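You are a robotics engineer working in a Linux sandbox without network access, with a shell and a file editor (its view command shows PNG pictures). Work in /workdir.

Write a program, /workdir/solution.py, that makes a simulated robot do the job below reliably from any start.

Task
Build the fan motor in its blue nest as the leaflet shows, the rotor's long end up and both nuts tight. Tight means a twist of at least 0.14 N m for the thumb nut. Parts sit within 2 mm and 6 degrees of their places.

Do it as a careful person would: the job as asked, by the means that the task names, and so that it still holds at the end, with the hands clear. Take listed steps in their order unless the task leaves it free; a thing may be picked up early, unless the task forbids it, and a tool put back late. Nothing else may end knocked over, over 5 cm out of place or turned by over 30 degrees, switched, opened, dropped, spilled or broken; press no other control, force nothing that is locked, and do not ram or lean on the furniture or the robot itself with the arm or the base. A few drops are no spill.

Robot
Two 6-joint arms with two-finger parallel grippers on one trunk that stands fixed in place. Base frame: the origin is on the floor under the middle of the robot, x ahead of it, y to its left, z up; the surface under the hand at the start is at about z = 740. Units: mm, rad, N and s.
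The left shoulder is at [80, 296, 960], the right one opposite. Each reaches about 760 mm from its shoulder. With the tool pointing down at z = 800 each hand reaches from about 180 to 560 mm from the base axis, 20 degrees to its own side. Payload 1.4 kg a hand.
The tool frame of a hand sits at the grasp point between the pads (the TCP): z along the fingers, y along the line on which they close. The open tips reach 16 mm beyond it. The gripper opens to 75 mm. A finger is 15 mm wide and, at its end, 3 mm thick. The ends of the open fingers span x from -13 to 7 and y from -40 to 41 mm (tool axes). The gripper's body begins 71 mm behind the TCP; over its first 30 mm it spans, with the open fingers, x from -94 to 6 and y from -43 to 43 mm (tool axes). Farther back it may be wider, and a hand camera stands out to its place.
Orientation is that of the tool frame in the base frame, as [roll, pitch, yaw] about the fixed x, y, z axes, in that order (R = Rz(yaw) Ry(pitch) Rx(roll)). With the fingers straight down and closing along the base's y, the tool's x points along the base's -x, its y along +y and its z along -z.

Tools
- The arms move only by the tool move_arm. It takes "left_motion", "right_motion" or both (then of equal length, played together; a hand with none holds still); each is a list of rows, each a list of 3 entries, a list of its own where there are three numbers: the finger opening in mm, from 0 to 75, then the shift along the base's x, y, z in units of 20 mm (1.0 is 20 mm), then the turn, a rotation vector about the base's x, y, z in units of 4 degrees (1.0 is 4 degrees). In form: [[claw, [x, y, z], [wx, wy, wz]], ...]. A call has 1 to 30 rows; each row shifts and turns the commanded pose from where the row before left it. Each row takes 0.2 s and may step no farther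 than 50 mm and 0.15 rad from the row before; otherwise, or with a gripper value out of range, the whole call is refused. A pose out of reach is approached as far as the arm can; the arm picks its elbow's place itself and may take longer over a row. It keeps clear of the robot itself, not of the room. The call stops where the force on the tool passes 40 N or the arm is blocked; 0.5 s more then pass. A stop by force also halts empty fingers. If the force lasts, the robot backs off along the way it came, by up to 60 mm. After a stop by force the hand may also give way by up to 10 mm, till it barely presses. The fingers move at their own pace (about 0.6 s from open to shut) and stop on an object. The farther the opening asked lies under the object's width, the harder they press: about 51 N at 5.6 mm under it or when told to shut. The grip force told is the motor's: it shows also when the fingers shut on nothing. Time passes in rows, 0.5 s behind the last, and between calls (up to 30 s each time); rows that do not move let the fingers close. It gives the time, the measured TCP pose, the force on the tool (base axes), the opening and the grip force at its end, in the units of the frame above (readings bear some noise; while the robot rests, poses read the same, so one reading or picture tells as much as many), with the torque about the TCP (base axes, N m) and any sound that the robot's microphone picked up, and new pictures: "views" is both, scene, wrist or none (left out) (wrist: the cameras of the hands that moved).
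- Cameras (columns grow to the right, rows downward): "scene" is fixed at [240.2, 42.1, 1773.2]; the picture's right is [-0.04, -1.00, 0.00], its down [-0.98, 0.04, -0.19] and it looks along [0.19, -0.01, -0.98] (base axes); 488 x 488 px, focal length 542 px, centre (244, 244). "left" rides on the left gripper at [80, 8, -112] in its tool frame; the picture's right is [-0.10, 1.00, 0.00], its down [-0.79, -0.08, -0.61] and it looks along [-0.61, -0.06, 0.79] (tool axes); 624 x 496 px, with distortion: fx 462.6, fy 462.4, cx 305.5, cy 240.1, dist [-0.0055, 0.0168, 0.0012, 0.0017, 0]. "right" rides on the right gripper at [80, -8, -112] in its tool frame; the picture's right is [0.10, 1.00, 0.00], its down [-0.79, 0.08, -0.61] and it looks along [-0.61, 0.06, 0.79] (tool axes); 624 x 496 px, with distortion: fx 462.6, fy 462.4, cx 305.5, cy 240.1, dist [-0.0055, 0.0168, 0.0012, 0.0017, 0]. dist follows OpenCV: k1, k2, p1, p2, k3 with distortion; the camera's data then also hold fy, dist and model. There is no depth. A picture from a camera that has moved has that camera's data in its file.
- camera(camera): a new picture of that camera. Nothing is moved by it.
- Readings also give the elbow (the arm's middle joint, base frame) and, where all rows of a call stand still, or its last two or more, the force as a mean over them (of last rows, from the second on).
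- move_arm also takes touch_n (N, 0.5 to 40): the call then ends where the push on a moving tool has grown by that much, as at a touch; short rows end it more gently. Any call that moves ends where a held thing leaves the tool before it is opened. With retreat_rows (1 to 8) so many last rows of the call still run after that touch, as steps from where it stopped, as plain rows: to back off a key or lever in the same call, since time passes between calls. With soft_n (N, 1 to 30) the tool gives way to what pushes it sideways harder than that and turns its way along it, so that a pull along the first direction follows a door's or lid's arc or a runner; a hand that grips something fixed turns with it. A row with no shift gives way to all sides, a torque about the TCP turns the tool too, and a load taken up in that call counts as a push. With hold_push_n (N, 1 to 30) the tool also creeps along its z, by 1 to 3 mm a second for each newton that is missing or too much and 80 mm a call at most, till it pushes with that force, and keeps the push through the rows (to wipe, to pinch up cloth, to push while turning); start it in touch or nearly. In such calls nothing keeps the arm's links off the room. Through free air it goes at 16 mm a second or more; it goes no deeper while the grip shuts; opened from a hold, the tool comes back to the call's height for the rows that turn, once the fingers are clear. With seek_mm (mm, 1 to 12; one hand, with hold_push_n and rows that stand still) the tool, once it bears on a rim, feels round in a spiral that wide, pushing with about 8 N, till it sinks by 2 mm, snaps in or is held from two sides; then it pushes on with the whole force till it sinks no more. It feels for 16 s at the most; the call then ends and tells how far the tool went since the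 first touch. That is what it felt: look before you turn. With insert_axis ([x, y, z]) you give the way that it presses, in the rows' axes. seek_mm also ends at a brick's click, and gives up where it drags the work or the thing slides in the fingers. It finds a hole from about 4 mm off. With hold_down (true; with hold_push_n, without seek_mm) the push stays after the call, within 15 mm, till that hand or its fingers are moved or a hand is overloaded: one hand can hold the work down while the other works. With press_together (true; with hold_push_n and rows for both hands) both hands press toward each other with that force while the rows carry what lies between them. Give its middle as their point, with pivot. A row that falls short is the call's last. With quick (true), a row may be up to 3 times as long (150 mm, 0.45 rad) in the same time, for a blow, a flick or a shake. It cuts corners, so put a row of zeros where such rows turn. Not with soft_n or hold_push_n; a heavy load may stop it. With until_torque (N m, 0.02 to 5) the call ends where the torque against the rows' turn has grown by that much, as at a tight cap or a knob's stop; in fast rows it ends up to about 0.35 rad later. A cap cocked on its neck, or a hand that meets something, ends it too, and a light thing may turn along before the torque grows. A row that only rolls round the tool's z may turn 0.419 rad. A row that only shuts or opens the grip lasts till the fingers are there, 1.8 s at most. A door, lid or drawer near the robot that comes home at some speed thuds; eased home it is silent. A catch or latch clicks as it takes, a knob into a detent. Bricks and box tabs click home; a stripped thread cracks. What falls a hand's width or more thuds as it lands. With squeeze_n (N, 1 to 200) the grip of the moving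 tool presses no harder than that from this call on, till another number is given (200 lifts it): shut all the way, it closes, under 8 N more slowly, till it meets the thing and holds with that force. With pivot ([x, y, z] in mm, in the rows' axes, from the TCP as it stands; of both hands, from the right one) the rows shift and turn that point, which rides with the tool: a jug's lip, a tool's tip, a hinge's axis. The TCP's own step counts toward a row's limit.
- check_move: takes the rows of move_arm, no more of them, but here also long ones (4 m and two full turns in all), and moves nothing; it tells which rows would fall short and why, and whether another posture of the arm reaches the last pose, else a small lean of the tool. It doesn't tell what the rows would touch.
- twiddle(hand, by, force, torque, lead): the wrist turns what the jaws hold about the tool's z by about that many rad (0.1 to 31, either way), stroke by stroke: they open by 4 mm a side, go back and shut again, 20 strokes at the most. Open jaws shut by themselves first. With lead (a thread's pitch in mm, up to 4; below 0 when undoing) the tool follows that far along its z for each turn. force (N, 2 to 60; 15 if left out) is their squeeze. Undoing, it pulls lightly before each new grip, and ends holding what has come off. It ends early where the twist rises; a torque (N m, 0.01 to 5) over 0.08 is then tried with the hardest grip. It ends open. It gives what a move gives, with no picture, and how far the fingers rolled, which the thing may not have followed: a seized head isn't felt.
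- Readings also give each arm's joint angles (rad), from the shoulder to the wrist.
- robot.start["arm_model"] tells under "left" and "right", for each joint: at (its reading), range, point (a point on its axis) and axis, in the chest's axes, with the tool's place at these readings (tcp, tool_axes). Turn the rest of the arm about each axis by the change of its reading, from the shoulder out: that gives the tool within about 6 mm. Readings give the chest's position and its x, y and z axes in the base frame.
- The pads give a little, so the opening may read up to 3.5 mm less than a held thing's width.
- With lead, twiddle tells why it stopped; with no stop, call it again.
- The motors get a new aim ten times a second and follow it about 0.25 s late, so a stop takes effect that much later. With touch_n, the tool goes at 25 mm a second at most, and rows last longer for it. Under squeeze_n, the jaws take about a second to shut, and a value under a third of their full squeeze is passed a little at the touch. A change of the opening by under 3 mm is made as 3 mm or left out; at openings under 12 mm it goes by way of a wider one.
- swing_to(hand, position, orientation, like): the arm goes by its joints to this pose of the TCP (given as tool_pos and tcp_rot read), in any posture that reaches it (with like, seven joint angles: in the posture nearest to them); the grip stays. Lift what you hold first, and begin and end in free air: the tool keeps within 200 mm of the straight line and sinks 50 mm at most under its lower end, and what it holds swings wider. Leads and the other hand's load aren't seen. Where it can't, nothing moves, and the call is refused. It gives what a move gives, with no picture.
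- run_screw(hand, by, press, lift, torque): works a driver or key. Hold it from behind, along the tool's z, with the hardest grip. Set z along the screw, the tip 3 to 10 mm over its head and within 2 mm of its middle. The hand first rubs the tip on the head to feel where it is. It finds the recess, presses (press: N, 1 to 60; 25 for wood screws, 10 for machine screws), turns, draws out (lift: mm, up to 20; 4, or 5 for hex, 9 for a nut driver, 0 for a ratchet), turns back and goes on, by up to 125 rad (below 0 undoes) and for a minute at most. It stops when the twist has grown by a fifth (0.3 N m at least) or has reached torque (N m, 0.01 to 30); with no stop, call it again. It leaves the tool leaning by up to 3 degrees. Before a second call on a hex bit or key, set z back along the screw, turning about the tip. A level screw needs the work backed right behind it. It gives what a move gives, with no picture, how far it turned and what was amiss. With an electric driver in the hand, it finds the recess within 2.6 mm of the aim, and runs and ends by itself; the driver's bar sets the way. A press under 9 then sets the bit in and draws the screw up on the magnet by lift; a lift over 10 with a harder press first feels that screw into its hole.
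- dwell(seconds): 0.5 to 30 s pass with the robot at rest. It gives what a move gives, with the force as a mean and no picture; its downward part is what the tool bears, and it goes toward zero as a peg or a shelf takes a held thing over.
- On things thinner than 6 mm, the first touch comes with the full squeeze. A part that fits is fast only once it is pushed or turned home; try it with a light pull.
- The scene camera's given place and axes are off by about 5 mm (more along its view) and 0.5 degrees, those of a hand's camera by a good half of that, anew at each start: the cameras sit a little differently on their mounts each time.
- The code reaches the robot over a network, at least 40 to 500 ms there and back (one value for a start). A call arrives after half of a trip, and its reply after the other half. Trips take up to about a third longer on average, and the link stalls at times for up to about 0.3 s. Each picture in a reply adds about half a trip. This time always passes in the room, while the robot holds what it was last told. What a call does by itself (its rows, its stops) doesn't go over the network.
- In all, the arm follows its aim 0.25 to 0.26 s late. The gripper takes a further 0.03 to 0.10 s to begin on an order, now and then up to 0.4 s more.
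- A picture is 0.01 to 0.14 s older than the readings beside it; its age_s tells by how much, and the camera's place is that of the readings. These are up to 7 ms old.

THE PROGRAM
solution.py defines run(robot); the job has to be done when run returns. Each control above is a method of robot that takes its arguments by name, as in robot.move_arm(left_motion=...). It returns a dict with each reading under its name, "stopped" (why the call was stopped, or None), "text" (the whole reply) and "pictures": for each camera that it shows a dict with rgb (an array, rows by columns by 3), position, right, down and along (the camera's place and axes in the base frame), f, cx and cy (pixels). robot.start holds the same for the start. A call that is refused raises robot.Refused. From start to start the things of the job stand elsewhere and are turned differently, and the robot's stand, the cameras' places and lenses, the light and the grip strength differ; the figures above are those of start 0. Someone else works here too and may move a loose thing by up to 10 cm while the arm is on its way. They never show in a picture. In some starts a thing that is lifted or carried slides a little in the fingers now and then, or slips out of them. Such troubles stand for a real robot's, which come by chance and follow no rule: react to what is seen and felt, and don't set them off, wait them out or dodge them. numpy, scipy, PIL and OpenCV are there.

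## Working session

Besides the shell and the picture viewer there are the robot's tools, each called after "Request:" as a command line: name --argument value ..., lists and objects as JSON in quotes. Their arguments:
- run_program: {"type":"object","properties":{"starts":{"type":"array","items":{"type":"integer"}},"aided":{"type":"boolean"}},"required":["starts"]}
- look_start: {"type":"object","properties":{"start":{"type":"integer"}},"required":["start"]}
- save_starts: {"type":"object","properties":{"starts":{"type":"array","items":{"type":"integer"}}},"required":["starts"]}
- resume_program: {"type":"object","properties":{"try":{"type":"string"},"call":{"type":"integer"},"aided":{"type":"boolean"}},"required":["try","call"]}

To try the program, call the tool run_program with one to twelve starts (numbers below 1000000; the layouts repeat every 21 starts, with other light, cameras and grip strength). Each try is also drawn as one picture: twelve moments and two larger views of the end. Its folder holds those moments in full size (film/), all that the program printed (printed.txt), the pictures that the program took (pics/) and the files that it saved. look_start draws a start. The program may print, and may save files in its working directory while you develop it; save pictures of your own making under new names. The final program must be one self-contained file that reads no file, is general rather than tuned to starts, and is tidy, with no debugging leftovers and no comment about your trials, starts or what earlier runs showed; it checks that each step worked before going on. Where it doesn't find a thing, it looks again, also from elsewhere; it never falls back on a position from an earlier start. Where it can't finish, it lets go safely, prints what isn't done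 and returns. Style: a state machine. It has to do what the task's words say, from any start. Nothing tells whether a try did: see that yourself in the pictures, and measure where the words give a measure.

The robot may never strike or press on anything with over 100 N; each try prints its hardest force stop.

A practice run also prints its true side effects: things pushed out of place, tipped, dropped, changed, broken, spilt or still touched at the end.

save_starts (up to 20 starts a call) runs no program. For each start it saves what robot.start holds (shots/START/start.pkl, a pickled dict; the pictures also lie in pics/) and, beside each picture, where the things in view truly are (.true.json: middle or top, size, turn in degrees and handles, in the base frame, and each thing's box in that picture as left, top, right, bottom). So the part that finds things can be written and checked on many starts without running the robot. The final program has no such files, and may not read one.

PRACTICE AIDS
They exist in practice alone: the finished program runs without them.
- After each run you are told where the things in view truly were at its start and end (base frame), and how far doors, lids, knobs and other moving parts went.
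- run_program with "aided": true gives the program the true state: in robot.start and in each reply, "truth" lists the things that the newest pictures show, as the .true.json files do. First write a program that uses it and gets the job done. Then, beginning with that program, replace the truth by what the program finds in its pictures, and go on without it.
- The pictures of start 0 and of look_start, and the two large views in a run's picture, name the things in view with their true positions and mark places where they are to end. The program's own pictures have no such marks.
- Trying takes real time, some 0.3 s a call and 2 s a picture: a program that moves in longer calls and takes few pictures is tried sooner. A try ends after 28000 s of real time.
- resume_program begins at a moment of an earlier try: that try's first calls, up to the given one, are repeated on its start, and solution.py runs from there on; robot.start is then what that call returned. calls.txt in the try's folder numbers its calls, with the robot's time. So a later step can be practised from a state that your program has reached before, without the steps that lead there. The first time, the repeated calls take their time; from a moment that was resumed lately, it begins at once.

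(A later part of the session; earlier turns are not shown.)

```bash
cd /workdir && sed -n 420,640p src/z_main.py && cat src/g_site.py
```

```text
    def check(self):
        """Looks whether the part is home, and decides what it still needs."""
        hand, site, step = self.hand, self.site, self.step
        self.rise()
        site.attend(hand)
        foot = site.seat(step, step.seat + step.kind.face)[:3, 3]
        bearing, distance = hand.bearing_of(foot)
        target = hand.sight(foot, bearing, np.clip((distance - 440) / 5, 10, 30) * DEG, 190)
        self.travel(shifted(target, UP * max(0, BENCH + OVER_ALL + 18 - target[2, 3])), claw=OPEN, look=True)
        view = site.observe(hand, [(step.kind.shape, site.seat(step, step.rest))], kept=0.3)
        self.seen = self.find_on_stack(view, np.arange(step.seat, step.gates[0] + 3, 2.5))
        if self.seen is None:
            return State.SURVEY
        foot = apply(inverse(site.seat(step, 0)), self.seen[:3, 3])
        if step.kind is NUT and foot[2] < step.gates[0] - step.through:
            return State.NEXT_STEP if self.counts["tight"] and foot[2] < step.seat + LAST_TURNS else State.RUN_DOWN
        pressed = self.counts[State.PRESS]
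        is_home = foot[2] < step.seat + (1.9 if pressed or step.kind.square else 1.2) and (lean_of(self.seen) < COCKED or pressed > 3)
        if is_home and (pressed or step.rest == step.seat):
            return State.NEXT_STEP
        if pressed < 4:
            return State.PRESS
        raise Trouble(f"the {step.name} does not go home")

    def press(self):
        """Presses the part home with the fingertips; one that is cocked is pressed toward its high side."""
        hand, site, step, plan = self.hand, self.site, self.step, self.plan
        relative = inverse(site.stack) @ self.seen
        face, span = apply(relative, step.kind.face * UP), step.span
        if step is LOWER_BEARING and lean_of(relative) > COCKED:
            face, span = face - 8.5 * unit(relative[:3, 2] * [1, 1, 0]), 4

        def above(height):
            return pressing(apply(site.stack, face) + height * UP, plan.give, plan.tilt)

        clear = max(20.0, site.top() + 12 - relative[2, 3] - step.kind.face)
        self.travel(above(clear + 4), claw=step.span + 14)
        for height, claw in ((14, step.span + 14), (4, span)):
            hand.follow([hand.fine(above(height), site.stack[:3, 3])], pace=height, claw=claw, look=True)
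            site.observe(hand, [(step.kind.shape, site.stack @ relative)])
            trace(" press", difference(hand.place, above(0)) * D6)  #D
        hand.settle(above(2), 1.3)
        trace(" press", difference(hand.place, above(0)) * D6)  #D
        joints = hand.fine(above(0), site.stack[:3, 3])
        hand.follow([joints], pace=1.5, free=False)
        self.push_down(joints, min(HARD, 24 + 4 * self.counts[State.PRESS]))
        hand.go(above(10), pace=5)
        hand.go(above(clear), pace=12, claw=step.span + 14)
        return State.CHECK

    # ----- nuts

    def at_nut(self, heading):
        return turning(self.seen[:3, 3], heading, self.strokes.tilt)

    def strokes_for(self, way):
        """How many strokes take the nut this far down its thread."""
        return math.ceil(way / PITCH * 2 * math.pi / np.ptp(self.strokes.headings))

    def arc(self, headings):
        route, joints = [], self.hand.joints
        for heading in headings:
            joints = self.hand.joints_for(self.at_nut(heading), joints)[0]
            route.append(joints)
        return route

    def see_nut(self):
        """Measures the nut's height on its stud."""
        height = apply(inverse(self.site.stack), self.seen[:3, 3])[2]
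        view = self.site.observe(self.hand, [(NUT.shape, self.seen)])
        place = self.find_on_stack(view, [height])
        if place is None:
            raise Trouble("the nut does not show on its stud")
        height = apply(inverse(self.site.stack), place[:3, 3])[2]
        self.seen = self.site.seat(self.step, height)
        trace("  yaw", [t["yaw"] for t in self.robot.truth or [] if t["name"] == "thumb nut" and t["centre"][2] > 800], end="")  #D
        return height

    def grip_nut(self, squeeze):
        hand = self.hand
        hand.settle(self.at_nut(self.strokes.headings[0]), 1.6)
        trace("  nut miss", difference(hand.place, self.at_nut(self.strokes.headings[0]))[:3])  #D
        hand.grip(0, squeeze_n=squeeze)
        if abs(hand.opening - NUT.width + 1) > 3.5:
            raise Trouble("the fingers missed the nut")

    def turn_back(self):
        """Lets the nut go, swings back to the beginning of a stroke and tells the nut's height."""
        hand, headings = self.hand, self.strokes.headings
        hand.ease()
        hand.grip(NUT_CLAW)
        back = [heading for heading in headings[:0:-1] if heading > heading_of(hand.place)]
        hand.follow(self.arc([*back, headings[0]]), look=True)
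        return self.see_nut()

    def run_down(self):
        """Starts the nut on its thread and turns it most of the way down, with a light grip."""
        site, step = self.site, self.step
        self.counts["tight"] = 0
        self.park(self.hand)
        self.strokes = site.strokes(step)
        if self.strokes is None:
            raise Trouble("no hand can turn the nut")
        hand, headings = self.use(self.strokes.hand), self.strokes.headings
        trace("  strokes", hand.name, np.array([self.strokes[1], headings[0], headings[-1]]) / DEG)  #D
        site.attend(hand)
        middle = headings[len(headings) // 2]
        self.travel(shifted(self.at_nut(middle), 38 * UP), claw=NUT_CLAW, look=True)
        self.see_nut()
        hand.go(shifted(self.at_nut(middle), 12 * UP), pace=10, look=True)
        self.see_nut()
        hand.go(self.at_nut(middle), pace=4)
        hand.follow(self.arc([heading for heading in headings if heading < middle]), look=True)
        self.see_nut()
        heights, patience = [self.turn_back()], self.strokes_for(1.4)
        while heights[-1] > step.seat + LAST_TURNS:
            if len(heights) > patience and heights[-1 - patience] - heights[-1] < 0.3:
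                raise Trouble("the nut does not run down")
            self.grip_nut(14)
            hand.push = -1.0 * UP * (heights[-1] > step.rest - 0.6)
            hand.follow(self.arc(headings[1:]), pace=32, free=False)
            trace("  turned", hand.opening, round(hand.twist(self.seen[:3, 3]), 2), difference(hand.place, self.at_nut(headings[-1])) * D6)  #D
            heights.append(self.turn_back())
        return State.TIGHTEN

    def feel_twists(self):
        """Turns a little way in steps, and yields the twists that are read once the play is taken up."""
        for angle in range(5, 38, 4):
            self.hand.follow(self.arc([self.strokes.headings[0] - angle * DEG]), pace=14, free=False)
            if angle > 5:
                trace(" felt [%.2f]" % self.hand.twist(self.seen[:3, 3]))  #D
                yield self.hand.twist(self.seen[:3, 3])

    def tighten(self):
        """Turns on until the twist has stopped the hand twice, and measures it against that of the empty hand."""
        hand, idle, stops = self.hand, np.mean(list(self.feel_twists())), 0
        for _ in range(self.strokes_for(LAST_TURNS + 2) + 6):
            self.turn_back()
            self.grip_nut(HARDEST)
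            if stops < 2:
                hand.follow(self.arc(self.strokes.headings[1:]), pace=28, free=False, until_torque=STOP_TWIST)
                stops = stops + 1 if hand.reply["stopped"] else 0
            elif any(twist - idle > TIGHT for twist in self.feel_twists()):
                break
            else:
                stops = 1
        else:
            raise Trouble("the nut does not come tight")
        self.counts["tight"] = 1
        hand.ease()
        hand.grip(NUT_CLAW)
        return State.CHECK

    # ----- between the steps

    def next_step(self):
        step = self.steps.pop(0)
        self.site.built = self.site.built.joined(step.kind.shape, (*step.centre, step.seat))
        self.site.mishaps.clear()
        self.counts.clear()
        return State.SURVEY if self.steps else State.FINISH

    def recover(self):
        """Gets the hand clear, and takes up the step again from what is then seen."""
        hand, plan = self.hand, self.plan
        hand.ease()
        if not self.calibrated:
            return State.FIND_NEST
        self.site.mishaps.append((hand, hand.place))
        if hand.load and hand.load.is_there():
            off, height = self.offset()
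            if off < 3 and height < self.step.gates[-1] - self.step.through:
                return State.RELEASE
            hand.go(shifted(hand.place, 8 * UP), pace=4)
            once_more = self.counts[State.INSERT] % 2 and not plan.heir and not self.counts[State.GIVE_UP]
            return State.INSERT if once_more else State.SET_DOWN
        hand.load, hand.weight = None, 0.0
        if hand.claw < ROTOR.width:
            hand.grip(min(OPEN, hand.opening + 6), squeeze_n=HARDEST)
        return State.CHECK

    def finish(self):
        for hand in self.hands:
            self.park(hand)
        print("The motor is built and both nuts are tight.")
        return State.END

    def give_up(self):
        """Leaves a held part standing safely, takes the hands clear and tells what is left to do."""
        print(f"Not done: {', '.join(step.name for step in self.steps)}. Last trouble: {self.trouble}.")
        try:
            state = self.recover()
            if state in (State.RELEASE, State.SET_DOWN):
                getattr(self, state.name.lower())()
            if self.calibrated:
                self.rise()
            self.park(self.hand)
        except (Trouble, self.robot.Refused) as trouble:
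            print(f"The {self.hand.name} hand stays where it is: {trouble}.")
        return State.END


def run(robot):
    Job(robot).run()


# ---------------------------------------------------------------------------------------------
# The workplace: what stands where, and which grasps and ways are free
# ---------------------------------------------------------------------------------------------

TILTS = np.arange(14, 55, 4) * DEG
MAT_REACH = 540.0  # the mat is taken to be free this far to either side of the nest
OVER_ALL = 115.0  # higher than any part
HOVER = 16.0  # a part comes straight down from this far over the stack
STACK_PLAY = uncertainty([1.0, 1.0, 0.2], [0.25, 0.25, 1.5])  # of the motor in its nest
HANDY = 440.0  # a hand works best this far from its shoulder
NUT_CLAW = 30.0
CHART_ERROR = 4.0
RELAY_COST = 12.0


class Plan:
    """How a part is to be moved: the hand's tilt and headings, and the `heir` that is to take it over."""

    def __init__(self, cost, hand, part, tilt, take, give=None, heir=None):
        self.cost = cost
        self.hand = hand
        self.part = part
        self.tilt = tilt
        self.take = take
        self.give = give
        self.heir = heir


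Strokes = collections.namedtuple("Strokes", "hand tilt headings")


def tilt_cost(tilt):
    return 0.5 * abs(tilt / DEG - 18) + 1.5 * max(0.0, tilt / DEG - 34)


def crowding(gap):
    return 1.2 * max(0.0, 4.5 - gap) ** 2 if gap > -7 else np.inf


def pressing(top, heading, tilt):
    """The tool's pose at which the fingertips bear on either side of `top`."""
    axes = tool_axes(heading, tilt)
    return pose(top - axes @ [FINGER_FRONT - 1.5, 0, FINGER_END], axes)


def turning(foot, heading, tilt):
    """The tool's pose for turning a nut, with its rim well within the pads."""
    return NUT.grasp(foot - UP - 2 * level(heading), heading, tilt)


class Site:
    """The nest, the stack that is built in it, and the chart of the bench round it."""

    def __init__(self, hands, nest):
        self.hands = hands
        self.nest = self.home = self.stack = nest
        self.built = REAR
        self.chart = None
        self.mishaps = []  # the hands and poses at which the present step went wrong

    def bodies(self, stout=False):
        """The nest and the stack; `stout` allows for a stud or the shaft that is right before the lens."""
        rods = [Prism(solid.half[0] + 3, np.add(solid.z, 3), solid.centre)
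                for solid in self.built.solids if stout and solid.half[0] < 4]
        return [(NEST, self.nest), (self.built, self.stack)] + [(Shape(rods), self.stack)] * stout

    def other(self, hand):
        return self.hands[hand is self.hands[0]]

    def seat(self, step, height):
        return self.stack @ pose([*step.centre, height])

    def top(self):
        return max(solid.z[1] for solid in self.built.solids)

    # ----- looking

    def attend(self, hand):
        hand.attend(self.stack, STACK_PLAY)

    def observe(self, hand, cover=(), kept=0.94, needed=True):
        """Corrects the hand's pose, that of the stack and that of the load from one picture."""
        view = hand.view()
        if hand.load:
            hand.load.check(view, self.bodies())
            cover = [*cover, (hand.load.kind.shape, hand.load.place)]
        hand.loosen(self.home, STACK_PLAY, kept)
        hand.track(view, NEST, self.nest, [*cover, (self.built, hand.subject)], 0.78)
        if not hand.track(view, self.built, None, [*cover, (NEST, self.nest)], 0.62) and needed:
            raise Trouble("the motor does not show as expected")
        self.stack = hand.subject
        return view

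    # ----- room

    def clearance(self, points, but=None):
        """How far the points keep from all things `but` the charted part by which they are placed."""
        gap = self.chart.clearance(points, but) - CHART_ERROR if self.chart else np.inf
        near = points[np.linalg.norm(points - self.nest[:3, 3] - 50 * UP, axis=1) < 120]
        if len(near):
            to_nest = min(shape.distance(apply(inverse(place), near)) for shape, place in self.bodies())
            gap = min(gap, to_nest - CHART_ERROR * (but is not None))
        return gap

    def gaps(self, tool, claw, but=None):
        """How far the gripper keeps from things at large, and from the studs and the shaft."""
        rods = self.built.rods()
        local = apply(inverse(tool) @ self.stack, rods[:, :3])
        return (self.clearance(apply(tool, gripper_points(claw)), but),
                min((solid.distance(local) - rods[:, 3]).min() for solid in gripper_shape(claw, 1, 0).solids))

    def strain(self, hand, target, bend=0.7):
        """The cost of a pose: the arm should be well bent, over the mat, away from the other arm and untroubled."""
        joints = hand.reach(target, bend)
        if joints is None:
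            return np.inf
        own, other = hand.spheres(joints), self.other(hand).spheres(self.other(hand).joints)
        apart = np.linalg.norm(own[:, None, :3] - other[:, :3], axis=2) - own[:, 3:] - other[:, 3]
        if apart.min() < 0 or np.abs(own[-len(HAND_BALLS):, 1] - self.nest[1, 3]).max() > MAT_REACH:
            return np.inf
        alike = [difference(target, place) for tried, place in self.mishaps if tried is hand]
        return (50 * max(0.0, 1.2 - joints[2]) ** 2
                + sum(10 * math.exp(-16 * step[3:] @ step[3:]) for step in alike if math.hypot(*step[:2]) < 25))

    def route(self, hand, target):
        """Readings for a way up, across and down to `target`, no higher than is needed."""
        points, end = gripper_points(hand.opening)[::3], hand.nearest(target)
        if hand.load:
            points = np.vstack([points, apply(hand.load.held, hand.load.kind.underside())])
        for height in (40, 65, 90, 125, 150, 180):
            ends = [hand.nearest(shifted(place, UP * max(0, BENCH + height - apply(place, points)[:, 2].min())))
                    for place in (hand.place, target)]
            swept = np.vstack([apply(hand.model(joints)[0], points) for joints in np.linspace(*ends, 24)])
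            lowest = swept[:, 2].min() - BENCH
            if lowest > OVER_ALL or hand.load and lowest > 25 and self.clearance(swept) > 13:
                break
        return [*ends, end]

    # ----- plans

    def best_heading(self, hand, kind, place, tilt, rise, crowd):
        """The cheapest heading at which to hold a part that is at `place`, as (cost, heading)."""
        foot = place[:3, 3]
        bearing, best = hand.bearing_of(foot)[0], (np.inf, None)
        if hand.reach(kind.grasp(foot, bearing, tilt)) is None:
            return best
        pitch = kind.facets or 7.5 * DEG
        for swing in sorted(wrap(yaw_of(place) - bearing, pitch) + np.arange(-9, 10) * pitch, key=abs):
            cost, grasp = 0.15 * abs(swing) / DEG, kind.grasp(foot, bearing + swing, tilt)
            if cost >= best[0] or abs(swing) > max(66 * DEG, 0.55 * pitch):
                break
            cost += crowd(grasp)
            if cost < best[0]:
                cost += self.strain(hand, grasp)
            if cost < best[0] and self.strain(hand, shifted(grasp, rise * UP), 0.62) < np.inf:
                best = cost, bearing + swing
        return best

    def taking(self, hand, part, tilt):
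        def crowd(grasp):
            under_camera = apply(grasp, CAMERA_BODY[:3])[2] - CAMERA_BODY[3] - BENCH
            return sum(map(crowding, [under_camera - 2, *self.gaps(grasp, part.kind.claw, part)]))

        return self.best_heading(hand, part.kind, part.place, tilt, 30, crowd)

    def giving(self, hand, step, tilt):
        kind = step.kind

        def crowd(grasp):
            gaps = [self.gaps(grasp, claw) for claw in (kind.width - 1, kind.release)]
            if kind is not NUT:
                top = self.seat(step, step.seat + kind.face)[:3, 3]
                gaps.append((np.inf, self.gaps(pressing(top, heading_of(grasp), tilt), step.span)[1] + 1.5))
            return sum(map(crowding, np.min(gaps, axis=0)))

        return self.best_heading(hand, kind, self.seat(step, step.rest), tilt, self.top() + HOVER - step.rest, crowd)

    def plan(self, step, parts, may_relay):
        """The cheapest way to bring one of the parts to its seat; it may have to be set down elsewhere first."""
        ways = [(hand, tilt, tilt_cost(tilt), *self.giving(hand, step, tilt)) for hand in self.hands for tilt in TILTS]
        takes = {(hand, tilt, part): self.taking(hand, part, tilt)
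                 for hand, tilt, part in itertools.product(self.hands, TILTS, parts)}
        plans = [Plan(base + giving + takes[hand, tilt, part][0], hand, part, tilt, takes[hand, tilt, part][1], give)
                 for hand, tilt, base, giving, give in ways for part in parts if part.kind is step.kind]
        heir, _, base, giving, _ = min(ways, key=lambda way: way[2] + way[3])
        (hand, tilt, part), (taking, take) = min(takes.items(), key=lambda item: tilt_cost(item[0][1]) + item[1][0])
        relayed = tilt_cost(tilt) / 2 + taking + base + giving + RELAY_COST * (2 if step.kind is ROTOR else 1)
        if all(may_relay and relayed < plan.cost for plan in plans) and self.free_spot(hand, heir, part, tilt):
            plans.append(Plan(relayed, hand, part, tilt, take, heir=heir))
        return min((plan for plan in plans if plan.cost < np.inf), key=lambda plan: plan.cost, default=None)

    def free_spot(self, hand, heir, part, tilt):
        """A heading and a bare place on the mat where one hand can leave a part for the next."""
        bare = cv2.distanceTransform(self.chart.bare.astype(np.uint8), cv2.DIST_L2, 3) * CELL
        spots = on_bench(list(itertools.product(range(50, 200, 10), range(10, GRID_SIZE[1], 10))))
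        spots = spots[bare[tuple(cells_of(spots).T[::-1])] > part.kind.radius + 25]
        spots = [spot for spot in spots if hand.bearing_of(spot)[1] < HANDY + 4 * tilt / DEG]
        spots.sort(key=lambda spot: sum(abs(arm.bearing_of(spot)[1] - HANDY) for arm in (hand, heir))
                   + 0.15 * np.linalg.norm(spot - part.foot))
        for spot in spots[:120]:
            heading = hand.bearing_of(spot)[0]
            grasp = part.kind.grasp(spot, heading, tilt)
            if (self.clearance(spot[None]) > part.kind.radius + 35
                    and min(self.gaps(grasp, part.kind.claw, part)) > 8 and self.strain(hand, grasp) < np.inf):
                return heading, spot
        return None

    def strokes(self, step):
        """The hand, its tilt and the headings, first to last, for turning a nut on its stud."""
        foot, best = self.seat(step, step.seat)[:3, 3], (np.inf, None)
        for hand, tilt in itertools.product(self.hands, TILTS):
            headings = hand.bearing_of(foot)[0] + np.arange(66, -67, -6) * DEG
            strains = {}
            for heading in headings:
                grasp = turning(foot, heading, tilt)
                roomy = min(*self.gaps(grasp, NUT.width), *self.gaps(grasp, NUT_CLAW)) > 3
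                strains[heading] = self.strain(hand, grasp) if roomy else np.inf
            for is_free, run in itertools.groupby(headings, key=lambda heading: strains[heading] < np.inf):
                run = list(run)
                cost = tilt_cost(tilt) + 500 / len(run) + np.mean([strains[heading] for heading in run])
                if is_free and len(run) > 6 and cost < best[0]:
                    best = cost, Strokes(hand, tilt, run)
        return best[1]
```

```bash
cd /workdir && cat src/b_shapes.py && cat src/c_view.py
```

```text
# ---------------------------------------------------------------------------------------------
# The gripper, in its tool frame
# ---------------------------------------------------------------------------------------------

FINGER_FRONT = 6.5  # x of the straight face on the camera's side
FINGER_END = 16.4  # z of the tips
FINGER_THICKNESS = [(16.4, 2.9), (-10.5, 7.8), (-47.0, 22.5), (-61.0, 24.0)]  # z, outer y
FINGER_BACK = [(16.4, -5.2, 0.0), (4.0, -16.6, 0.2), (-16.0, -34.6, 1.4), (-36.0, -53.2, 2.8),
               (-61.0, -90.0, 4.0)]  # z, x and inner y of the sloping edge
FINGER_SIDE = 15.3  # the greatest thickness behind the front face
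LENS = np.array([80.0, 0.0, -112.0])
CAMERA_BODY = np.array([88.0, 0.0, -122.0, 19.0])  # x, y, z, radius
HAND_BALLS = np.array([[-10, 0, -20, 62], [-43, 0, -86, 80], [-43, 0, -150, 60], [40, 0, -115, 36],
                       [88, 0, -122, 36]], float)  # x, y, z, radius


def finger_section(z):
    """(x of the sloping edge, inner y, outer y) of a finger at a place along it."""
    back, thickness = np.array(FINGER_BACK[::-1]), np.array(FINGER_THICKNESS[::-1])
    return (np.interp(z, back[:, 0], back[:, 1]), np.interp(z, back[:, 0], back[:, 2]),
            np.interp(z, thickness[:, 0], thickness[:, 1]))


@functools.lru_cache(maxsize=64)
def gripper_points(opening):
    """Points on the fingers and on the lower side of the gripper and its camera."""
    points = []
    for z in np.arange(FINGER_END, -61, -4.0):
        back, inner, outer = finger_section(z)
        for share in np.linspace(0, 1, 2 + int((FINGER_FRONT - back) / 7)):
            x = FINGER_FRONT + share * (back - FINGER_FRONT)
            for y in np.linspace(inner, min(outer, FINGER_SIDE) if share else outer, 2 + int(outer / 8)):
                points += [(x, opening / 2 + y, z), (x, -opening / 2 - y, z)]
    points += itertools.product(np.linspace(-40, 7, 4), np.linspace(-1, 1, 13) * (opening / 2 + 25), [-60])
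    points += itertools.product(np.linspace(-94, 7, 9), np.linspace(-45, 45, 9), [-71])
    points += itertools.product((15, 30, 45, 60), (-12, 0, 12), [-100])
    points += [CAMERA_BODY[:3] + [CAMERA_BODY[3] * math.cos(angle), y, CAMERA_BODY[3] * math.sin(angle)]
               for angle in np.arange(-1, 3.5, 0.6) for y in (-24, -12, 0, 12, 24)]
    return np.array(points, float)


@functools.lru_cache(maxsize=64)
def gripper_shape(opening, side, margin=0.6):
    """`side` is +1 for the left hand and -1 for its mirror image, the right one."""
    shape = Shape()
    for way in (1, -1):
        def at(x, y, z):
            return [x, way * (opening / 2 + y), z]

        for levels in ((FINGER_END, -10.5), (-10.5, -32.0), (-32.0, -61.0)):
            corners = []
            for z in levels:
                back, inner, outer = finger_section(z)
                corners += [at(FINGER_FRONT, inner, z), at(FINGER_FRONT, outer, z),
                            at(back, inner, z), at(back, min(outer, FINGER_SIDE), z)]
            shape.solids.append(Hull(corners, margin))
        shape.line(at(FINGER_FRONT, 3.18, 15), at(FINGER_FRONT, 7.39, -8), [0, way, 0], pitch=1.5)
        shape.line(at(FINGER_FRONT, 8.79, -13), at(FINGER_FRONT, 19.98, -40), [0, way, 0], pitch=1.5)
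        shape.line(at(FINGER_FRONT, 0.2, 16.6), at(FINGER_FRONT, 2.4, 16.6), [0, 0, 1], pitch=0.5)
        sloping = [at(*finger_section(z)[:2], z) for z in (14, 4, -16, -24 if way == side else -34)]
        for start, end in zip(sloping, sloping[1:]):
            shape.line(start, end, [0, -way, 0], pitch=2.0)
    rail = side * (opening / 2 + np.array([-38.0, 25.0]))
    shape.solids.append(Hull(list(itertools.product((-40, 7), rail, (-60, -72))), margin))
    shape.solids.append(Hull(list(itertools.product((-94, 7), (-45, 45), (-71, -101))), margin))
    return shape


# ---------------------------------------------------------------------------------------------
# The nest and the motor's parts, each with its origin in the middle of its foot
# ---------------------------------------------------------------------------------------------

BENCH = 740.0
CORNER = 23.25  # the posts, studs and corner holes lie at plus and minus this
CORNERS = [(sx * CORNER, sy * CORNER) for sx in (1, -1) for sy in (1, -1)]
STUDS = [(CORNER, -CORNER), (-CORNER, CORNER)]
STUD_TOP = 78.5


def nest_shape():
    shape = Shape([Prism((43.1, 57.05), (0, 7.65), square=True),
                   Prism(41.5, (7.65, 17.1), bore=30.3, square=True, square_bore=True)])
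    shape.outline((43.1, 57.05), 7.65)
    shape.outline((43.1, 57.05), 1.2, FROM_BLUE, (0.3, -1))
    shape.outline(41.5, 17.1)
    shape.outline(30.3, 17.1, outward=(-1, 0))
    return shape


def rear_shape():
    """The rear bracket; its origin is that of the nest in which it lies."""
    shape = Shape([Prism(29.0, (8, 14.0), square=True, bore=5.0), Prism(14.4, (14.0, 17.4), bore=11.7)])
    shape.circle(14.4, 17.4)
    shape.circle(11.7, 17.4, outward=(-1, 0))
    shape.circle(5.0, 14.1, DARKER, outward=(-1, 0))
    for centre in CORNERS:
        shape.solids.append(Prism(5.03, (14.0, 29.95), centre))
        shape.circle(5.03, 29.95, centre=centre)
        shape.flank(5.03, (18, 28), centre=centre)
    for centre in STUDS:
        shape.solids.append(Prism(2.5, (29.95, STUD_TOP - 0.8), centre))
        shape.flank(2.5, (68.3, 76.2), centre=centre, pitch=1)
        shape.circle(2.5, 66.6, centre=centre, outward=(0.3, -1), pitch=0.8)
        shape.circle(1.65, STUD_TOP, centre=centre, outward=(1, 1), pitch=0.8)
    return shape


def bearing_shape():
    shape = Shape([Prism(10.6, (0, 6.4), bore=4.6)])
    shape.circle(11.1, 6.56, pitch=1.3)
    shape.circle(10.95, 0, outward=(0.3, -1), pitch=2.5)
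    shape.flank(10.95, (1, 6))
    shape.circle(9.08, 7, FROM_RED, pitch=1.3)
    shape.circle(6.21, 7, TO_RED, pitch=1.3)
    shape.circle(3.96, 6.3, DARKER, outward=(-1, 0), pitch=1.3)
    return shape


def rounded_slab(half, z, bore=0.0):
    return [Prism((half, 23), z, square=True, bore=bore), Prism((23, half), z, square=True, bore=bore),
            *(Prism(half - CORNER, z, centre) for centre in CORNERS)]


def stator_shape():
    shape = Shape([*rounded_slab(28.3, (8.2, 27.7), 18.2), Prism(24.8, (0, 35.2), bore=19.6)])
    shape.outline(28.65, 27.9, corner=5.6)
    shape.outline(28.65, 8.05, outward=(0.3, -1), corner=5.6)
    for centre in CORNERS:
        shape.circle(2.87, 27.9, DARKER, centre, (-1, 0), pitch=1.5)
        shape.flank(5.5, (10, 26), centre=centre)
    shape.circle(25.25, 35.6, FROM_COPPER, pitch=2.5)
    shape.circle(19.3, 35.6, FROM_COPPER, outward=(-1, 0), pitch=2.5)
    shape.circle(24.95, 28.0, FROM_COPPER, outward=(0.3, -1), pitch=2.5)
    shape.flank(24.95, (29, 35), FROM_COPPER)
    shape.circle(17.7, 27.9, DARKER, outward=(-1, 0), pitch=2.5)
    return shape


def rotor_shape():
    shape = Shape([Prism(16.7, (20.4, 39.6)), Prism(5.6, (11, 48.5)), Prism(3.5, (0, 92))])
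    shape.circle(17.6, 39.9, DARKER)
    shape.circle(17.4, 36.8, DARKER, outward=(0.3, -1))
    shape.circle(17.4, 23.0, BRIGHTER, outward=(0.3, -1))
    shape.circle(17.4, 20.0, outward=(0.3, -1))
    shape.flank(17.4, (24, 36), BRIGHTER)
    shape.circle(6.0, 48.8)
    shape.flank(6.0, (42, 48))
    shape.flank(3.8, (51, 91))
    shape.flank(3.8, (1, 10))
    shape.circle(2.96, 93.5, outward=(1, 1), pitch=0.8)
    return shape


def fallen_shape():
    """The rotor on its side. Its long end points along x, and the origin is on the bench under that end."""
    shape = rotor_shape()
    shape.flank(3.9, (51, 91), pitch=0.8)
    return Laid(shape, pose([-85, 0, 17.5], turn([0, 90 * DEG, 0])))


def bracket_shape():
    shape = Shape([*rounded_slab(28.7, (16.2, 19.8)), Prism(11.5, (19, 23.3), bore=5.3), Prism(14, (13, 17))])
    shape.outline(29.15, 20.0, corner=6.3)
    shape.outline(29.15, 16.05, outward=(0.3, -1), corner=6.3)
    for centre in CORNERS:
        shape.solids.append(Prism(5.2, (0, 16.2), centre))
        shape.circle(2.85, 20.0, DARKER, centre, (-1, 0), pitch=1.5)
        shape.flank(5.5, (1, 15), centre=centre)
        shape.circle(5.5, 0, centre=centre, outward=(0.3, -1))
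    shape.circle(11.9, 23.55)
    shape.circle(11.9, 20.1, outward=(0.3, -1))
    shape.circle(5.05, 23.55, DARKER, outward=(-1, 0))
    return shape


def nut_shape():
    shape = Shape([Prism(8.5, (4.0, 11.5), bore=3), Prism(5.2, (0, 4.0))])
    shape.circle(8.99, 12, FROM_BRASS, pitch=1.2)
    shape.circle(8.99, 3.85, outward=(0.3, -1), pitch=1.2)
    shape.flank(8.85, (4.5, 11), pitch=1)
    shape.circle(2.76, 11.87, DARKER, outward=(-1, 0), pitch=1)
    shape.circle(5.5, 0, outward=(0.3, -1), pitch=1.2)
    return shape


NEST = nest_shape()
REAR = rear_shape()


class Kind:
    """A kind of part.

    Finding it: seen from above at the height `face`, each of its `signs` (colour, inner radius, outer
    radius, share) is a ring of which at least that share has the colour.
    Holding it: the fingers' lowest corners lie `hold` above its foot and `behind` short of its axis;
    they open to `release` to let it go.
    A part that is not round can be taken only at headings that lie `facets` apart.
    """

    def __init__(self, name, shape, height, radius, face, signs, width, release, hold, behind, weight, facets=0.0):
        self.name = name
        self.shape = shape
        self.height = height
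        self.radius = radius
        self.face = face
        self.signs = signs
        self.width = width
        self.release = release
        self.hold = hold
        self.behind = behind
        self.weight = weight
        self.facets = facets
        self.square = facets == 90 * DEG
        self.claw = min(75.0, width + 20.0, 2.5 * width)
        self.bounds = Shape([Prism(radius, (0, face + 1)), Prism(width / 2, (0, height))])

    def grasp(self, foot, heading, tilt):
        axes = tool_axes(heading, tilt)
        corner = foot + self.hold * UP - self.behind * level(heading)
        return pose(corner - axes @ [FINGER_FRONT, 0, FINGER_END], axes)

    def is_held(self, opening):
        return -4.5 < opening - self.width < 3

    def turns(self, foot):
        return [upright(foot, yaw * DEG) for yaw in (range(0, 90, 6) if self.square else [0])]

    def underside(self):
        return np.array([[0, 0, 0], *(self.radius * level(angle) for angle in np.arange(0, 6, 0.5))])


class Low(Kind):
    """A part that well tilted fingers reach with a corner only, which then has to lie abreast of its axis."""

    def grasp(self, foot, heading, tilt):
        return super().grasp(foot + np.interp(tilt / DEG, [18, 50], [0, 2.5]) * level(heading), heading, tilt)


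class Fallen(Kind):
    """The rotor on its side; the signs are those of its body."""

    RAISING = np.array([[0, 0, 25], [0, 0, 52], [-28, 0, 64], [-70, 0, 67]])  # the long end's way as it is tipped up

    def turns(self, foot):
        return [upright(foot + 55 * level(yaw), yaw) for yaw in np.arange(0, 360, 4) * DEG]


BEARING = Low("bearing", bearing_shape(), height=7, radius=11, face=7,
              signs=[("red", 5.5, 9.5, 0.25), ("mat", 16, 22, 0.55)],
              width=22, release=36, hold=2.5, behind=2, weight=0.1)
STATOR = Kind("stator", stator_shape(), height=36, radius=39, face=35,
              signs=[("copper", 19, 26, 0.3), ("dark", 0, 13, 0.3)],
              width=58, release=74, hold=11, behind=6, weight=3.0, facets=90 * DEG)
ROTOR = Kind("rotor", rotor_shape(), height=93, radius=17.5, face=40,
             signs=[("grey", 6, 16, 0.6), ("dark", 17, 26, 0.03), ("mat", 22, 30, 0.3)],
             width=8, release=24, hold=58, behind=4, weight=1.7)
BRACKET = Kind("front bracket", bracket_shape(), height=24, radius=39, face=20,
               signs=[("alloy", 13, 27, 0.6), ("dark", 0, 5, 0.15), ("mat", 44, 52, 0.35)],
               width=58, release=74, hold=8, behind=5, weight=0.5, facets=90 * DEG)
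NUT = Kind("thumb nut", nut_shape(), height=12, radius=9, face=12,
           signs=[("brass", 3.5, 8.5, 0.55), ("mat", 15, 21, 0.5)],
           width=18, release=24, hold=4.5, behind=2, weight=0.2)
FALLEN = Fallen("fallen rotor", fallen_shape(), height=22, radius=17.5, face=20,
                signs=[("grey", 0, 14, 0.4), ("mat", 26, 34, 0.55)],
                width=8, release=24, hold=9, behind=3, weight=1.7, facets=180 * DEG)
KINDS = (STATOR, BRACKET, ROTOR, BEARING, NUT, FALLEN)


class Step:
    """One step of the leaflet. Heights are those of the part's foot over the nest's.

    The part has to be in line at each of its `gates`, and has passed one when it is `through` below it.
    From the last gate on it may need a push of up to `force`. The fingers take it down to `rest`, and it
    ends at `seat`. Fingertips `span` apart can press on its face.
    """

    def __init__(self, name, kind, gates, seat, force, span=0.0, rest=None, through=2.2, centre=(0.0, 0.0)):
        self.name = name
        self.kind = kind
        self.gates = gates
        self.seat = seat
        self.force = force
        self.span = span
        self.rest = seat if rest is None else rest
        self.through = through
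        self.centre = centre


LOWER_BEARING = Step("lower bearing", BEARING, [17.9], seat=14.0, force=0, span=12, rest=16.9)
STEPS = (LOWER_BEARING,
         Step("stator", STATOR, [70.5], seat=22.0, force=8, span=42),
         Step("rotor", ROTOR, [37.6, 30.0, 21.0], seat=10.0, force=30, span=18, through=3.5),
         Step("upper bearing", BEARING, [102.5], seat=58.7, force=32, span=12, through=4.0),
         Step("front bracket", BRACKET, [87.0, 78.5], seat=50.2, force=12, span=30),
         Step("first nut", NUT, [78.3], seat=70.0, force=3, rest=74.6, through=1.6, centre=STUDS[0]),
         Step("second nut", NUT, [78.3], seat=70.0, force=3, rest=74.6, through=1.6, centre=STUDS[1]))


# ---------------------------------------------------------------------------------------------
# Pictures, and fitting shapes to them
# ---------------------------------------------------------------------------------------------

# How far (pixels) a fit looks for edges, round by round.
NARROW = (4, 3, 2, 1.5, 1, 0.8, 0.8)
WIDE = (8, 6, 6, 4, 4, 3, 2, 1.5, 1, 0.8, 0.8)


class Fit:
    """A pose found in a picture, with its information matrix and the share of edges that agree."""

    def __init__(self, place, information, agreement, count):
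        self.place = place
        self.information = information
        self.agreement = agreement
        self.count = count

    def good(self, agreement=0.55, count=25):
        return self.agreement >= agreement and self.count >= count


class View:
    """An undistorted picture and the pose of its camera (x right, y down, z along)."""

    def __init__(self, picture):
        self.focal = np.array([picture["f"], picture.get("fy", picture["f"])], float)
        self.centre = np.array([picture["cx"], picture["cy"]], float)
        rgb = np.ascontiguousarray(picture["rgb"]).astype(np.float32)
        self.size = np.array(rgb.shape[1::-1])
        if picture.get("dist") is not None:
            matrix = np.diag([*self.focal, 1.0])
            matrix[:2, 2] = self.centre
            maps = cv2.initUndistortRectifyMap(matrix, np.array(picture["dist"], float), None, matrix,
                                               tuple(map(int, self.size)), cv2.CV_32FC1)
            rgb = cv2.remap(rgb, *maps, cv2.INTER_CUBIC, borderMode=cv2.BORDER_REPLICATE)
        self.rgb = np.clip(rgb, 0, 255)
        smooth = cv2.GaussianBlur(self.rgb, (0, 0), 0.7)
        self.slope = [cv2.Scharr(smooth, cv2.CV_32F, *axis) / 32 for axis in ((1, 0), (0, 1))]
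        self.level = cv2.GaussianBlur(self.rgb.mean(2), (0, 0), 4) + 25
        axes = np.array([picture["right"], picture["down"], picture["along"]], float).T
        self.camera = pose(picture["position"], Rotation.from_matrix(axes).as_matrix())

    @property
    def eye(self):
        return self.camera[:3, 3]

    def project(self, points):
        local = apply(inverse(self.camera), points)
        return local[..., :2] / np.maximum(local[..., 2:], 1) * self.focal + self.centre

    def inside(self, pixels, border=3):
        return ((pixels > border) & (pixels < self.size - 1 - border)).all(-1)

    def rays(self, pixels):
        flat = (np.asarray(pixels, float) - self.centre) / self.focal
        return np.concatenate([flat, np.ones_like(flat[..., :1])], -1) @ self.camera[:3, :3].T

    def on_level(self, pixels, z):
        ray = self.rays(pixels)
        return self.eye + ray * (z - self.eye[2]) / np.minimum(ray[..., 2:], -1e-3)

    def read(self, image, pixels):
        pixels = np.asarray(pixels, np.float32)
        return cv2.remap(image, pixels[..., 0], pixels[..., 1], cv2.INTER_LINEAR)

    def edges(self, shape, place, others=()):
        """The visible edge samples: places in the shape's frame, normals in the picture, colours."""
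        rows = shape.edges(apply(inverse(place), self.eye))
        rows = rows[self.inside(self.project(apply(place, rows[:, :3])))]
        rows = rows[~hidden(apply(place, rows[:, :3] + 0.15 * rows[:, 6:9]), self.eye, [(shape, place), *others])]
        pixels = self.project(apply(place, rows[:, :3]))
        along = self.project(apply(place, rows[:, :3] + 0.1 * rows[:, 3:6])) - pixels
        out = self.project(apply(place, rows[:, :3] + 0.1 * rows[:, 6:9])) - pixels
        normals = unit(along[:, ::-1] * [1, -1])
        return rows[:, :3], normals * np.sign((normals * out).sum(1, keepdims=True) + 1e-12), rows[:, 9:]

    def strength(self, pixels, normals, colours):
        """How well an edge of the given kind shows at each pixel (samples by candidates), 0 to 1."""
        slope = sum(self.read(self.slope[k], pixels) * normals[:, k, None, None] for k in (0, 1))
        signed = np.maximum((slope * colours[:, None]).sum(2), 0)
        free = ~colours.any(1, keepdims=True)
        contrast = np.where(free, np.linalg.norm(slope, axis=2), signed) / (self.read(self.level, pixels) + 1e-3)
        return contrast ** 2 / (contrast ** 2 + 0.035 ** 2), contrast

    def best_shift(self, shape, place, reach, others=(), pitch=2.0):
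        """The shift in the picture at which the shape's edges show best, and their mean strength."""
        local, normals, colours = self.edges(shape, place, others)
        if len(local) < 10:
            return np.zeros(2), 0.0
        keep = slice(None, None, max(1, len(local) // 120))
        steps = np.arange(-reach, reach + 0.1, pitch)
        shifts = np.stack(np.meshgrid(steps, steps), -1).reshape(-1, 2)
        pixels = self.project(apply(place, local[keep]))[:, None] + shifts
        score = self.strength(pixels, normals[keep], colours[keep])[0].mean(0)
        return shifts[score.argmax()], float(score.max())

    def locate(self, shape, place, reach, others=()):
        """The pose shifted across the line of sight to where the shape shows best, and how well."""
        middle = apply(place, shape.samples[:, :3].mean(0))
        shift, score = self.best_shift(shape, place, reach, others, max(1.0, reach / 22))
        before, after = unit(self.rays(self.project(middle) + [[0, 0], shift]))
        return shifted(place, (after - before) * np.linalg.norm(middle - self.eye)), score

    def search(self, shape, places, reach, others=()):
        """The best of several guessed poses, each shifted to where the shape shows best."""
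        return max((self.locate(shape, place, reach, others) for place in places), key=lambda found: found[1])

    def match(self, pixels, normals, colours, spread):
        """For each sample, the offset along its normal to the likeliest edge, and a weight."""
        steps = np.arange(-2.5 * spread - 1.5, 2.5 * spread + 1.6, 0.5)
        strength, contrast = self.strength(pixels[:, None] + normals[:, None] * steps[:, None], normals, colours)
        before, middle, after = contrast[:, :-2], contrast[:, 1:-1], contrast[:, 2:]
        peak = (middle >= before) & (middle > after)
        offsets = steps[1:-1] + 0.25 * (before - after) / np.minimum(before - 2 * middle + after, -1e-9) * peak
        weights = peak * strength[:, 1:-1] * np.exp(-0.5 * (offsets / spread) ** 2)
        best = (np.arange(len(pixels)), weights.argmax(1))
        return offsets[best], weights[best]

    def fit(self, shape, prior, covariance, others=(), start=None, spreads=NARROW):
        """Refines the shape's pose on its edges; `covariance` is that of a nudge of `prior`."""
        place = prior if start is None else start
        stiffness = np.linalg.inv(covariance)
        sampled = None
        for spread in spreads:
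            if sampled is None or separation(place, sampled) > 1:
                sampled = place
                local, normals, colours = self.edges(shape, place, others)
            if len(local) < 8:
                return Fit(prior, np.zeros((6, 6)), 0.0, 0)
            points = apply(place, local)
            pixels = self.project(points)
            offsets, weights = self.match(pixels, normals, colours, spread)
            pull = np.stack([((self.project(points + 0.01 * axis) - pixels) * normals).sum(1) / 0.01
                             for axis in np.eye(3)], 1)
            jacobian = np.hstack([pull, np.cross(points - place[:3, 3], pull)])
            scale = weights / (0.5 + 0.5 * spread) ** 2 / 2
            information = jacobian.T @ (jacobian * scale[:, None])
            step = np.linalg.solve(information + stiffness,
                                   jacobian.T @ (scale * offsets) + stiffness @ difference(prior, place))
            place = nudged(place, step)
        return Fit(place, information, float((weights > 0.25).mean()), len(local))


def uncertainty(shift, angle):
    """A covariance from spreads of the shift (mm) and of the turn (degrees), each one or three."""
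    return np.diag(np.r_[np.ones(3) * shift, np.ones(3) * angle * DEG] ** 2)
```

```bash
cd /workdir && sed -n 1,60p src/a_geom.py; cat build.py; cat st.py; cat lg.sh; cat sm.py; cat devrun.py; ls runs | tail -14
```

```text
import collections
import contextlib
import enum
import functools
import itertools
import math

import cv2
import numpy as np
from scipy.linalg import block_diag
from scipy.spatial import ConvexHull
from scipy.spatial.transform import Rotation

# ---------------------------------------------------------------------------------------------
# Poses (4 x 4 matrices, mm)
# ---------------------------------------------------------------------------------------------

DEG = math.pi / 180
UP = np.array([0.0, 0.0, 1.0])


def pose(position=(0, 0, 0), rotation=None):
    t = np.eye(4)
    t[:3, 3] = position
    if rotation is not None:
        t[:3, :3] = rotation
    return t


def turn(rotvec):
    return cv2.Rodrigues(np.asarray(rotvec, float))[0]


def rotvec(rotation):
    return Rotation.from_matrix(rotation).as_rotvec()


def upright(position, yaw=0.0):
    return pose(position, turn(UP * yaw))


def inverse(t):
    return pose(-t[:3, :3].T @ t[:3, 3], t[:3, :3].T)


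def apply(t, points):
    return np.asarray(points, float) @ t[:3, :3].T + t[:3, 3]


def shifted(t, shift):
    return pose(t[:3, 3] + shift, t[:3, :3])


def nudged(t, step):
    """The pose shifted by step[:3] and turned about its own origin by step[3:], in outer axes."""
    return pose(t[:3, 3] + step[:3], turn(step[3:]) @ t[:3, :3])


def difference(a, b):
    """The step that nudges b onto a."""
import sys,glob,re
# build.py final | dev [run call STATE] | files...
src=''.join(open(f).read() for f in sorted(glob.glob('/workdir/src/[a-z]_*.py')))
a=sys.argv[1:] or ['dev']
if a[0]=='final': src=''.join(l for l in src.splitlines(True) if not l.rstrip().endswith('#D'))
else:
    src+=open('/workdir/devrun.py').read()+'RESUME=%r\n'%((a[1],int(a[2]),a[3]) if len(a)>3 else None,)
    if len(a)==2 or len(a)==5: src+=open(a[-1]).read()
open('/workdir/solution.py','w').write(src)
from dev import *
import gzip
exec(open('/workdir/devrun.py').read().split('def enter')[0].replace('def trace','def trace_').replace('def record','def record_'))
def state(run,call,name=None):
    f=glob.glob(f'/workdir/runs/{run}*/state_{call}_{name or "*"}.pkl')[0]
    class U(pickle.Unpickler):
        def find_class(s,m,n): return globals()[n] if n in globals() and not m.startswith(('numpy','collections','builtins')) else super().find_class(m,n)
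        def persistent_load(s,p):
            if p in('robot','none'): return None
            k,v=p.split(':');return {'g':lambda:globals()[v],'s':lambda:State[v],'k':lambda:KINDS[int(v)],'t':lambda:STEPS[int(v)]}[k]()
    return upgrade(U(io.BytesIO(gzip.open(f).read())).load()[0])
def views(run,first,last,job):
    """Views (with believed camera) of the calls first..last"""
    from pp import pics
    P=[p for p in pics(run) if 'scene' not in p];R=[r for r in records(run) if r['what']=='move' and first<r['n']<=last and r['options'].get('views')];out=[]
    M=[(p,np.array(json.load(open(p[:-4]+'.json'))['position'])) for p in P]
    for r in R:
        h=job.hands[r['hand']=='right'];eye=apply(r['read'],h.mount[:3,3])
        c=[(np.linalg.norm(m-eye),p) for p,m in M if r['hand'] in p and abs(json.load(open(p[:-4]+'.json')).get('time_s',r['time'])-r['time'])<1]
        v=View(load_pic(min(c)[1]));v.camera=r['tool']@h.mount;v.body=(gripper_shape(r['opening'],h.side),r['tool']);v.file=min(c)[1];out.append(v)
    return out
#!/bin/bash
# lg.sh run call [lines]: the log from the state that begins at this call
grep -v -E "taken|^  truth|hardest at [0-9]+ N \}|^$" /workdir/runs/$1*/log.txt | awk -v p="call $2 pics" 'index($0,p){f=1} f' | head -${3:-20} | cut -c1-${4:-160} | tr -s ' '
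import sys,glob,re
# short summary: only the unusual states of runs
LIM=dict(FIND_NEST=3,CALIBRATE=11,SURVEY=6,PICK=11,INSERT=14,RELEASE=5,REGRIP=14,CHECK=2,PRESS=12,RUN_DOWN=0,TIGHTEN=0,NEXT_STEP=0,FINISH=3)
for f in sorted(sum((glob.glob(f'/workdir/runs/{a}*/log.txt') for a in sys.argv[1:]),[])):
    L=open(f).read().split('\n');out=f.split('/')[-2]+':';step=None;real=''
    S=[(i,re.match(r'== (\w+) (.*) call (\d+) pics (\d+) t (\S+) real (\d+)',l)) for i,l in enumerate(L) if l.startswith('== ')]
    for k,(i,m) in enumerate(S):
        j,n=S[k+1] if k+1<len(S) else (len(L),m);c=int(n[3])-int(m[3]);x=''
        for l in L[i:j]:
            if l.startswith('TROUBLE'): x+='<<'+l.split(' ',2)[2][:60]+'>>'
            s=re.search(r'slid \[([^]]*)\]',l)
            if s:
                v=list(map(float,s[1].split()));d=sum(a*a for a in v[:3])**.5
                if d>1.5 or abs(v[4])>3: x+=f'~{d:.0f}/{v[4]:.0f}'
            if re.search(r'\{ \d+ ',l) and not re.search(r'taken|torque grew|hardest at \d+ N \}',l): x+='{'+l.split('{')[1][:70]+'}'
        if x or c>LIM.get(m[1],-1) or m[1]=='PRESS' and 'lower' not in m[2]:
            if m[2]!=step: step=m[2];out+=f' | {step}'
            out+=f' {m[1][:4].lower()}@{m[3]}+{c}'+x
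        real=m[1]+' t '+m[5]+' real '+m[6]
    print(out,'||',real)


# ---- development harness
import pickle,time,os,io,sys
np.set_printoptions(precision=2,suppress=True,linewidth=250)
D6=np.array([1,1,1,1/DEG,1/DEG,1/DEG])
_log=None
def trace(*a,**k):
    global _log
    if _log is None: _log=open('log.txt','w')
    print(*a,**k,file=_log,flush=True)
_rec=None
def record(what,h,**k):
    global _rec
    if _rec is None: _rec=open('rec.pkl','wb')
    if 'fit' in k:
        f=k.pop('fit');k.update(place=f.place,information=f.information,agreement=f.agreement,step=f.step,loose=bool(f.slopes[0,36]),errors=h.errors.copy())
    r=h.reply
    pickle.dump(dict(what=what,n=h.robot.n,hand=h.name,joints=h.joints,slack=h.slack,weight=h.weight,push=h.push,aim=h.aim,command=h.command,read=h.read,tool=h.place,lag=h.lag.values.copy(),
        force=r[h.name+'_ft_force'],torque=r[h.name+'_torque'],opening=h.opening,time=r.get('time_s'),text=r.get('text'),**k),_rec);_rec.flush()
class Counter:
    """Counts calls and pictures, keeps the last truth."""
    def __init__(s,robot,n=0):
        s.robot=robot;s.Refused=robot.Refused;s.start=robot.start;s.n=n;s.pics=0;s.time=0;s.truth=robot.start.get('truth');s.t0=time.time()
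    def __getattr__(s,name):
        if name.startswith('__'): raise AttributeError(name)
        def call(**kw):
            r=getattr(s.robot,name)(**kw);s.n+=1;s.pics+=len(r.get('pictures') or {});s.time=r.get('time_s',s.time)
            if r.get('pictures') and r.get('truth'): s.truth=r['truth']
            odd=[l for l in r['text'].split('\n') if not l.startswith(('left','right','chest','time_s','picture','/')) or 'reach' in l]
            if odd: trace('  {',s.n,' | '.join(odd)[:300],'}')
            return r
        return call
class _P(pickle.Pickler):
    def persistent_id(s,o):
        if isinstance(o,Counter): return 'robot'
        if isinstance(o,type) and globals().get(o.__name__) is o: return 'g:'+o.__name__
        if isinstance(o,State): return 's:'+o.name
        if isinstance(o,Kind): return 'k:%d'%KINDS.index(o)
        if isinstance(o,Step): return 't:%d'%STEPS.index(o)
        if isinstance(o,dict) and 'rgb' in o: return 'none'
def _load(f,robot):
    class U(pickle.Unpickler):
        def persistent_load(s,p):
            if p=='robot': return robot
            if p=='none': return None
            k,v=p.split(':');return {'g':lambda:globals()[v],'s':lambda:State[v],'k':lambda:KINDS[int(v)],'t':lambda:STEPS[int(v)]}[k]()
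    return U(open(f,'rb')).load()
def upgrade(job):
    if job.site and not hasattr(job.site,'mishaps'): job.site.mishaps=[]
    for h in job.hands:
        if len(h.lag.doubt)==15: h.lag.doubt=np.pad(h.lag.doubt,(0,3))
    return job
def enter(job,state):
    r=job.robot
    trace(f'\n== {state.name} {job.steps[0].name if job.steps else ""} call {r.n} pics {r.pics} t {r.time} real {time.time()-r.t0:.0f}')
    if state in (State.NEXT_STEP,State.RECOVER,State.FINISH) and r.truth: trace('  truth',[(t['name'][:9],*t['centre'][:2],t['foot_top_z'][0]-740,t.get('tilt')) for t in r.truth if 'leaflet' not in t['name']])
    if KEEP and state not in (State.FIND_NEST,State.CALIBRATE):
        ch=job.site.chart if job.site else None
        if ch: ch.sights=[];ch.room=ch.room.astype(np.float16)
        import gzip
        with gzip.open(f'state_{r.n}_{state.name}.pkl','wb',1) as f: _P(f).dump((job,state))
KEEP=True
def run(robot):
    if RESUME:
        import gzip,glob
        f=glob.glob(f'/workdir/runs/{RESUME[0]}/state_{RESUME[1]}_{RESUME[2]}.pkl')[0];open('/tmp/_s%d.pkl'%os.getpid(),'wb').write(gzip.open(f).read())
        rb=Counter(robot,RESUME[1]);job,state=_load('/tmp/_s%d.pkl'%os.getpid(),rb)
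        for h in job.hands: h.reply={**h.reply,'pictures':None}
        upgrade(job).run(state)
    else: Job(Counter(robot)).run()
070_start132
070_start133
071_start134
071_start135
071_start136
071_start137
071_start138
071_start139
071_start140
071_start141
071_start142
071_start143
071_start144
071_start145
```

```bash
cd /workdir && python sm.py 071_start144 069_start115 | cut -c1-900; grep -n "== PICK rotor" runs/071_start144/log.txt; ls runs | grep 115; cat dev.py | head -40
```

```text
071_start144: | lower bearing regr@34+16 | stator pres@90+9 | rotor pick@106+7~28/21<<the rotor does not sit well in the fingers>> reco@113+2 set_@115+8~31/26 rais@134+7~13/10 set_@141+10~2/1 | upper bearing pick@184+13 | front bracket set_@223+10 inse@246+9~2/-0 | first nut run_@284+161 tigh@445+115 | second nut pick@568+14 set_@582+10 pick@598+19 run_@633+53 tigh@686+68 | first nut run_@757+8 tigh@765+30 || FINISH t 1657.1 real 2652
110:== PICK rotor call 106 pics 62 t 229.3 real 283
131:== PICK rotor call 129 pics 73 t 292.9 real 351
153:== PICK rotor call 157 pics 84 t 365.5 real 430
058_start115
059_start115
060_start115
061_start115
062_start115
063_start115
064_start115
067_start115
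import pickle, json, sys, glob, os
for f in sorted(glob.glob('/workdir/src/[a-z]_*.py')): exec(compile(open(f).read(),f,'exec'))
np.set_printoptions(precision=2,suppress=True,linewidth=200)
def load_pic(path):
    d=json.load(open(path[:-4]+'.json')); d['rgb']=cv2.imread(path)[:,:,::-1]; return d
def draw(view,bodies,others=(),box=None,sc=3,gam=0.8,flip=True):
    im=(255*(view.rgb/255)**gam).astype(np.uint8)[:,:,::-1]
    pts=[]
    for i,(s,p) in enumerate(bodies):
        l,n,c=view.edges(s,p,[b for j,b in enumerate(bodies) if j!=i]+list(others))
        if len(l)==0: continue
        px=view.project(apply(p,l)); o,w=view.match(px,n,c,0.8); pts.append(np.c_[px,w])
    pts=np.vstack(pts) if pts else np.zeros((0,3))
    if box is None:
        box=[*np.maximum(pts[:,:2].min(0)-15,0).astype(int),*np.minimum(pts[:,:2].max(0)+15,view.size).astype(int)] if len(pts) else [0,0,*view.size]
    x0,y0,x1,y1=box
    c=cv2.resize(im[y0:y1,x0:x1],None,fx=sc,fy=sc,interpolation=cv2.INTER_CUBIC)
    for u,v,w in pts:
        cv2.circle(c,(int(((u-x0+.5)*sc-.5)*16),int(((v-y0+.5)*sc-.5)*16)),int(16*(1.0 if sc>2 else 0.7)),(0,255,255) if w>0.25 else (0,0,255),-1,cv2.LINE_AA,4)
    return c[::-1,::-1].copy() if flip else c
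def sheet(ims,out,W=1800):
    rows=[];cur=[];w=0
    for i in ims:
        if w+i.shape[1]>W and cur: rows.append(cur);cur=[];w=0
        cur.append(i);w+=i.shape[1]+2
    rows.append(cur);R=[]
    for r in rows:
        H=max(i.shape[0] for i in r);R.append(np.hstack([np.pad(i,((0,H-i.shape[0]+2),(0,2),(0,0))) for i in r]))
    W=max(r.shape[1] for r in R)
    cv2.imwrite(out,np.vstack([np.pad(r,((0,0),(0,W-r.shape[1]),(0,0))) for r in R]))
def dims_fit(make,D,free,data,spreads=(2,1.5,1,1,0.8,0.8),prior=0.7,verbose=True):
    """data: list of [view,place,cov,prior_place,others]; joint fit of dimensions and poses"""
    D=dict(D);D0=dict(D)
    for sp in spreads:
        S=make(D);n=len(free);H=np.eye(n)/prior**2*0.05;g=np.zeros(n);back=[]
        Sd=[make({**D,k:D[k]+1e-3}) for k in free]
        for d in data:
            v,place,cov,pp,oth=d
            eye=apply(inverse(place),v.eye);rows=S.edges(eye)
            l,nr,c=v.edges(S,place,oth)
```

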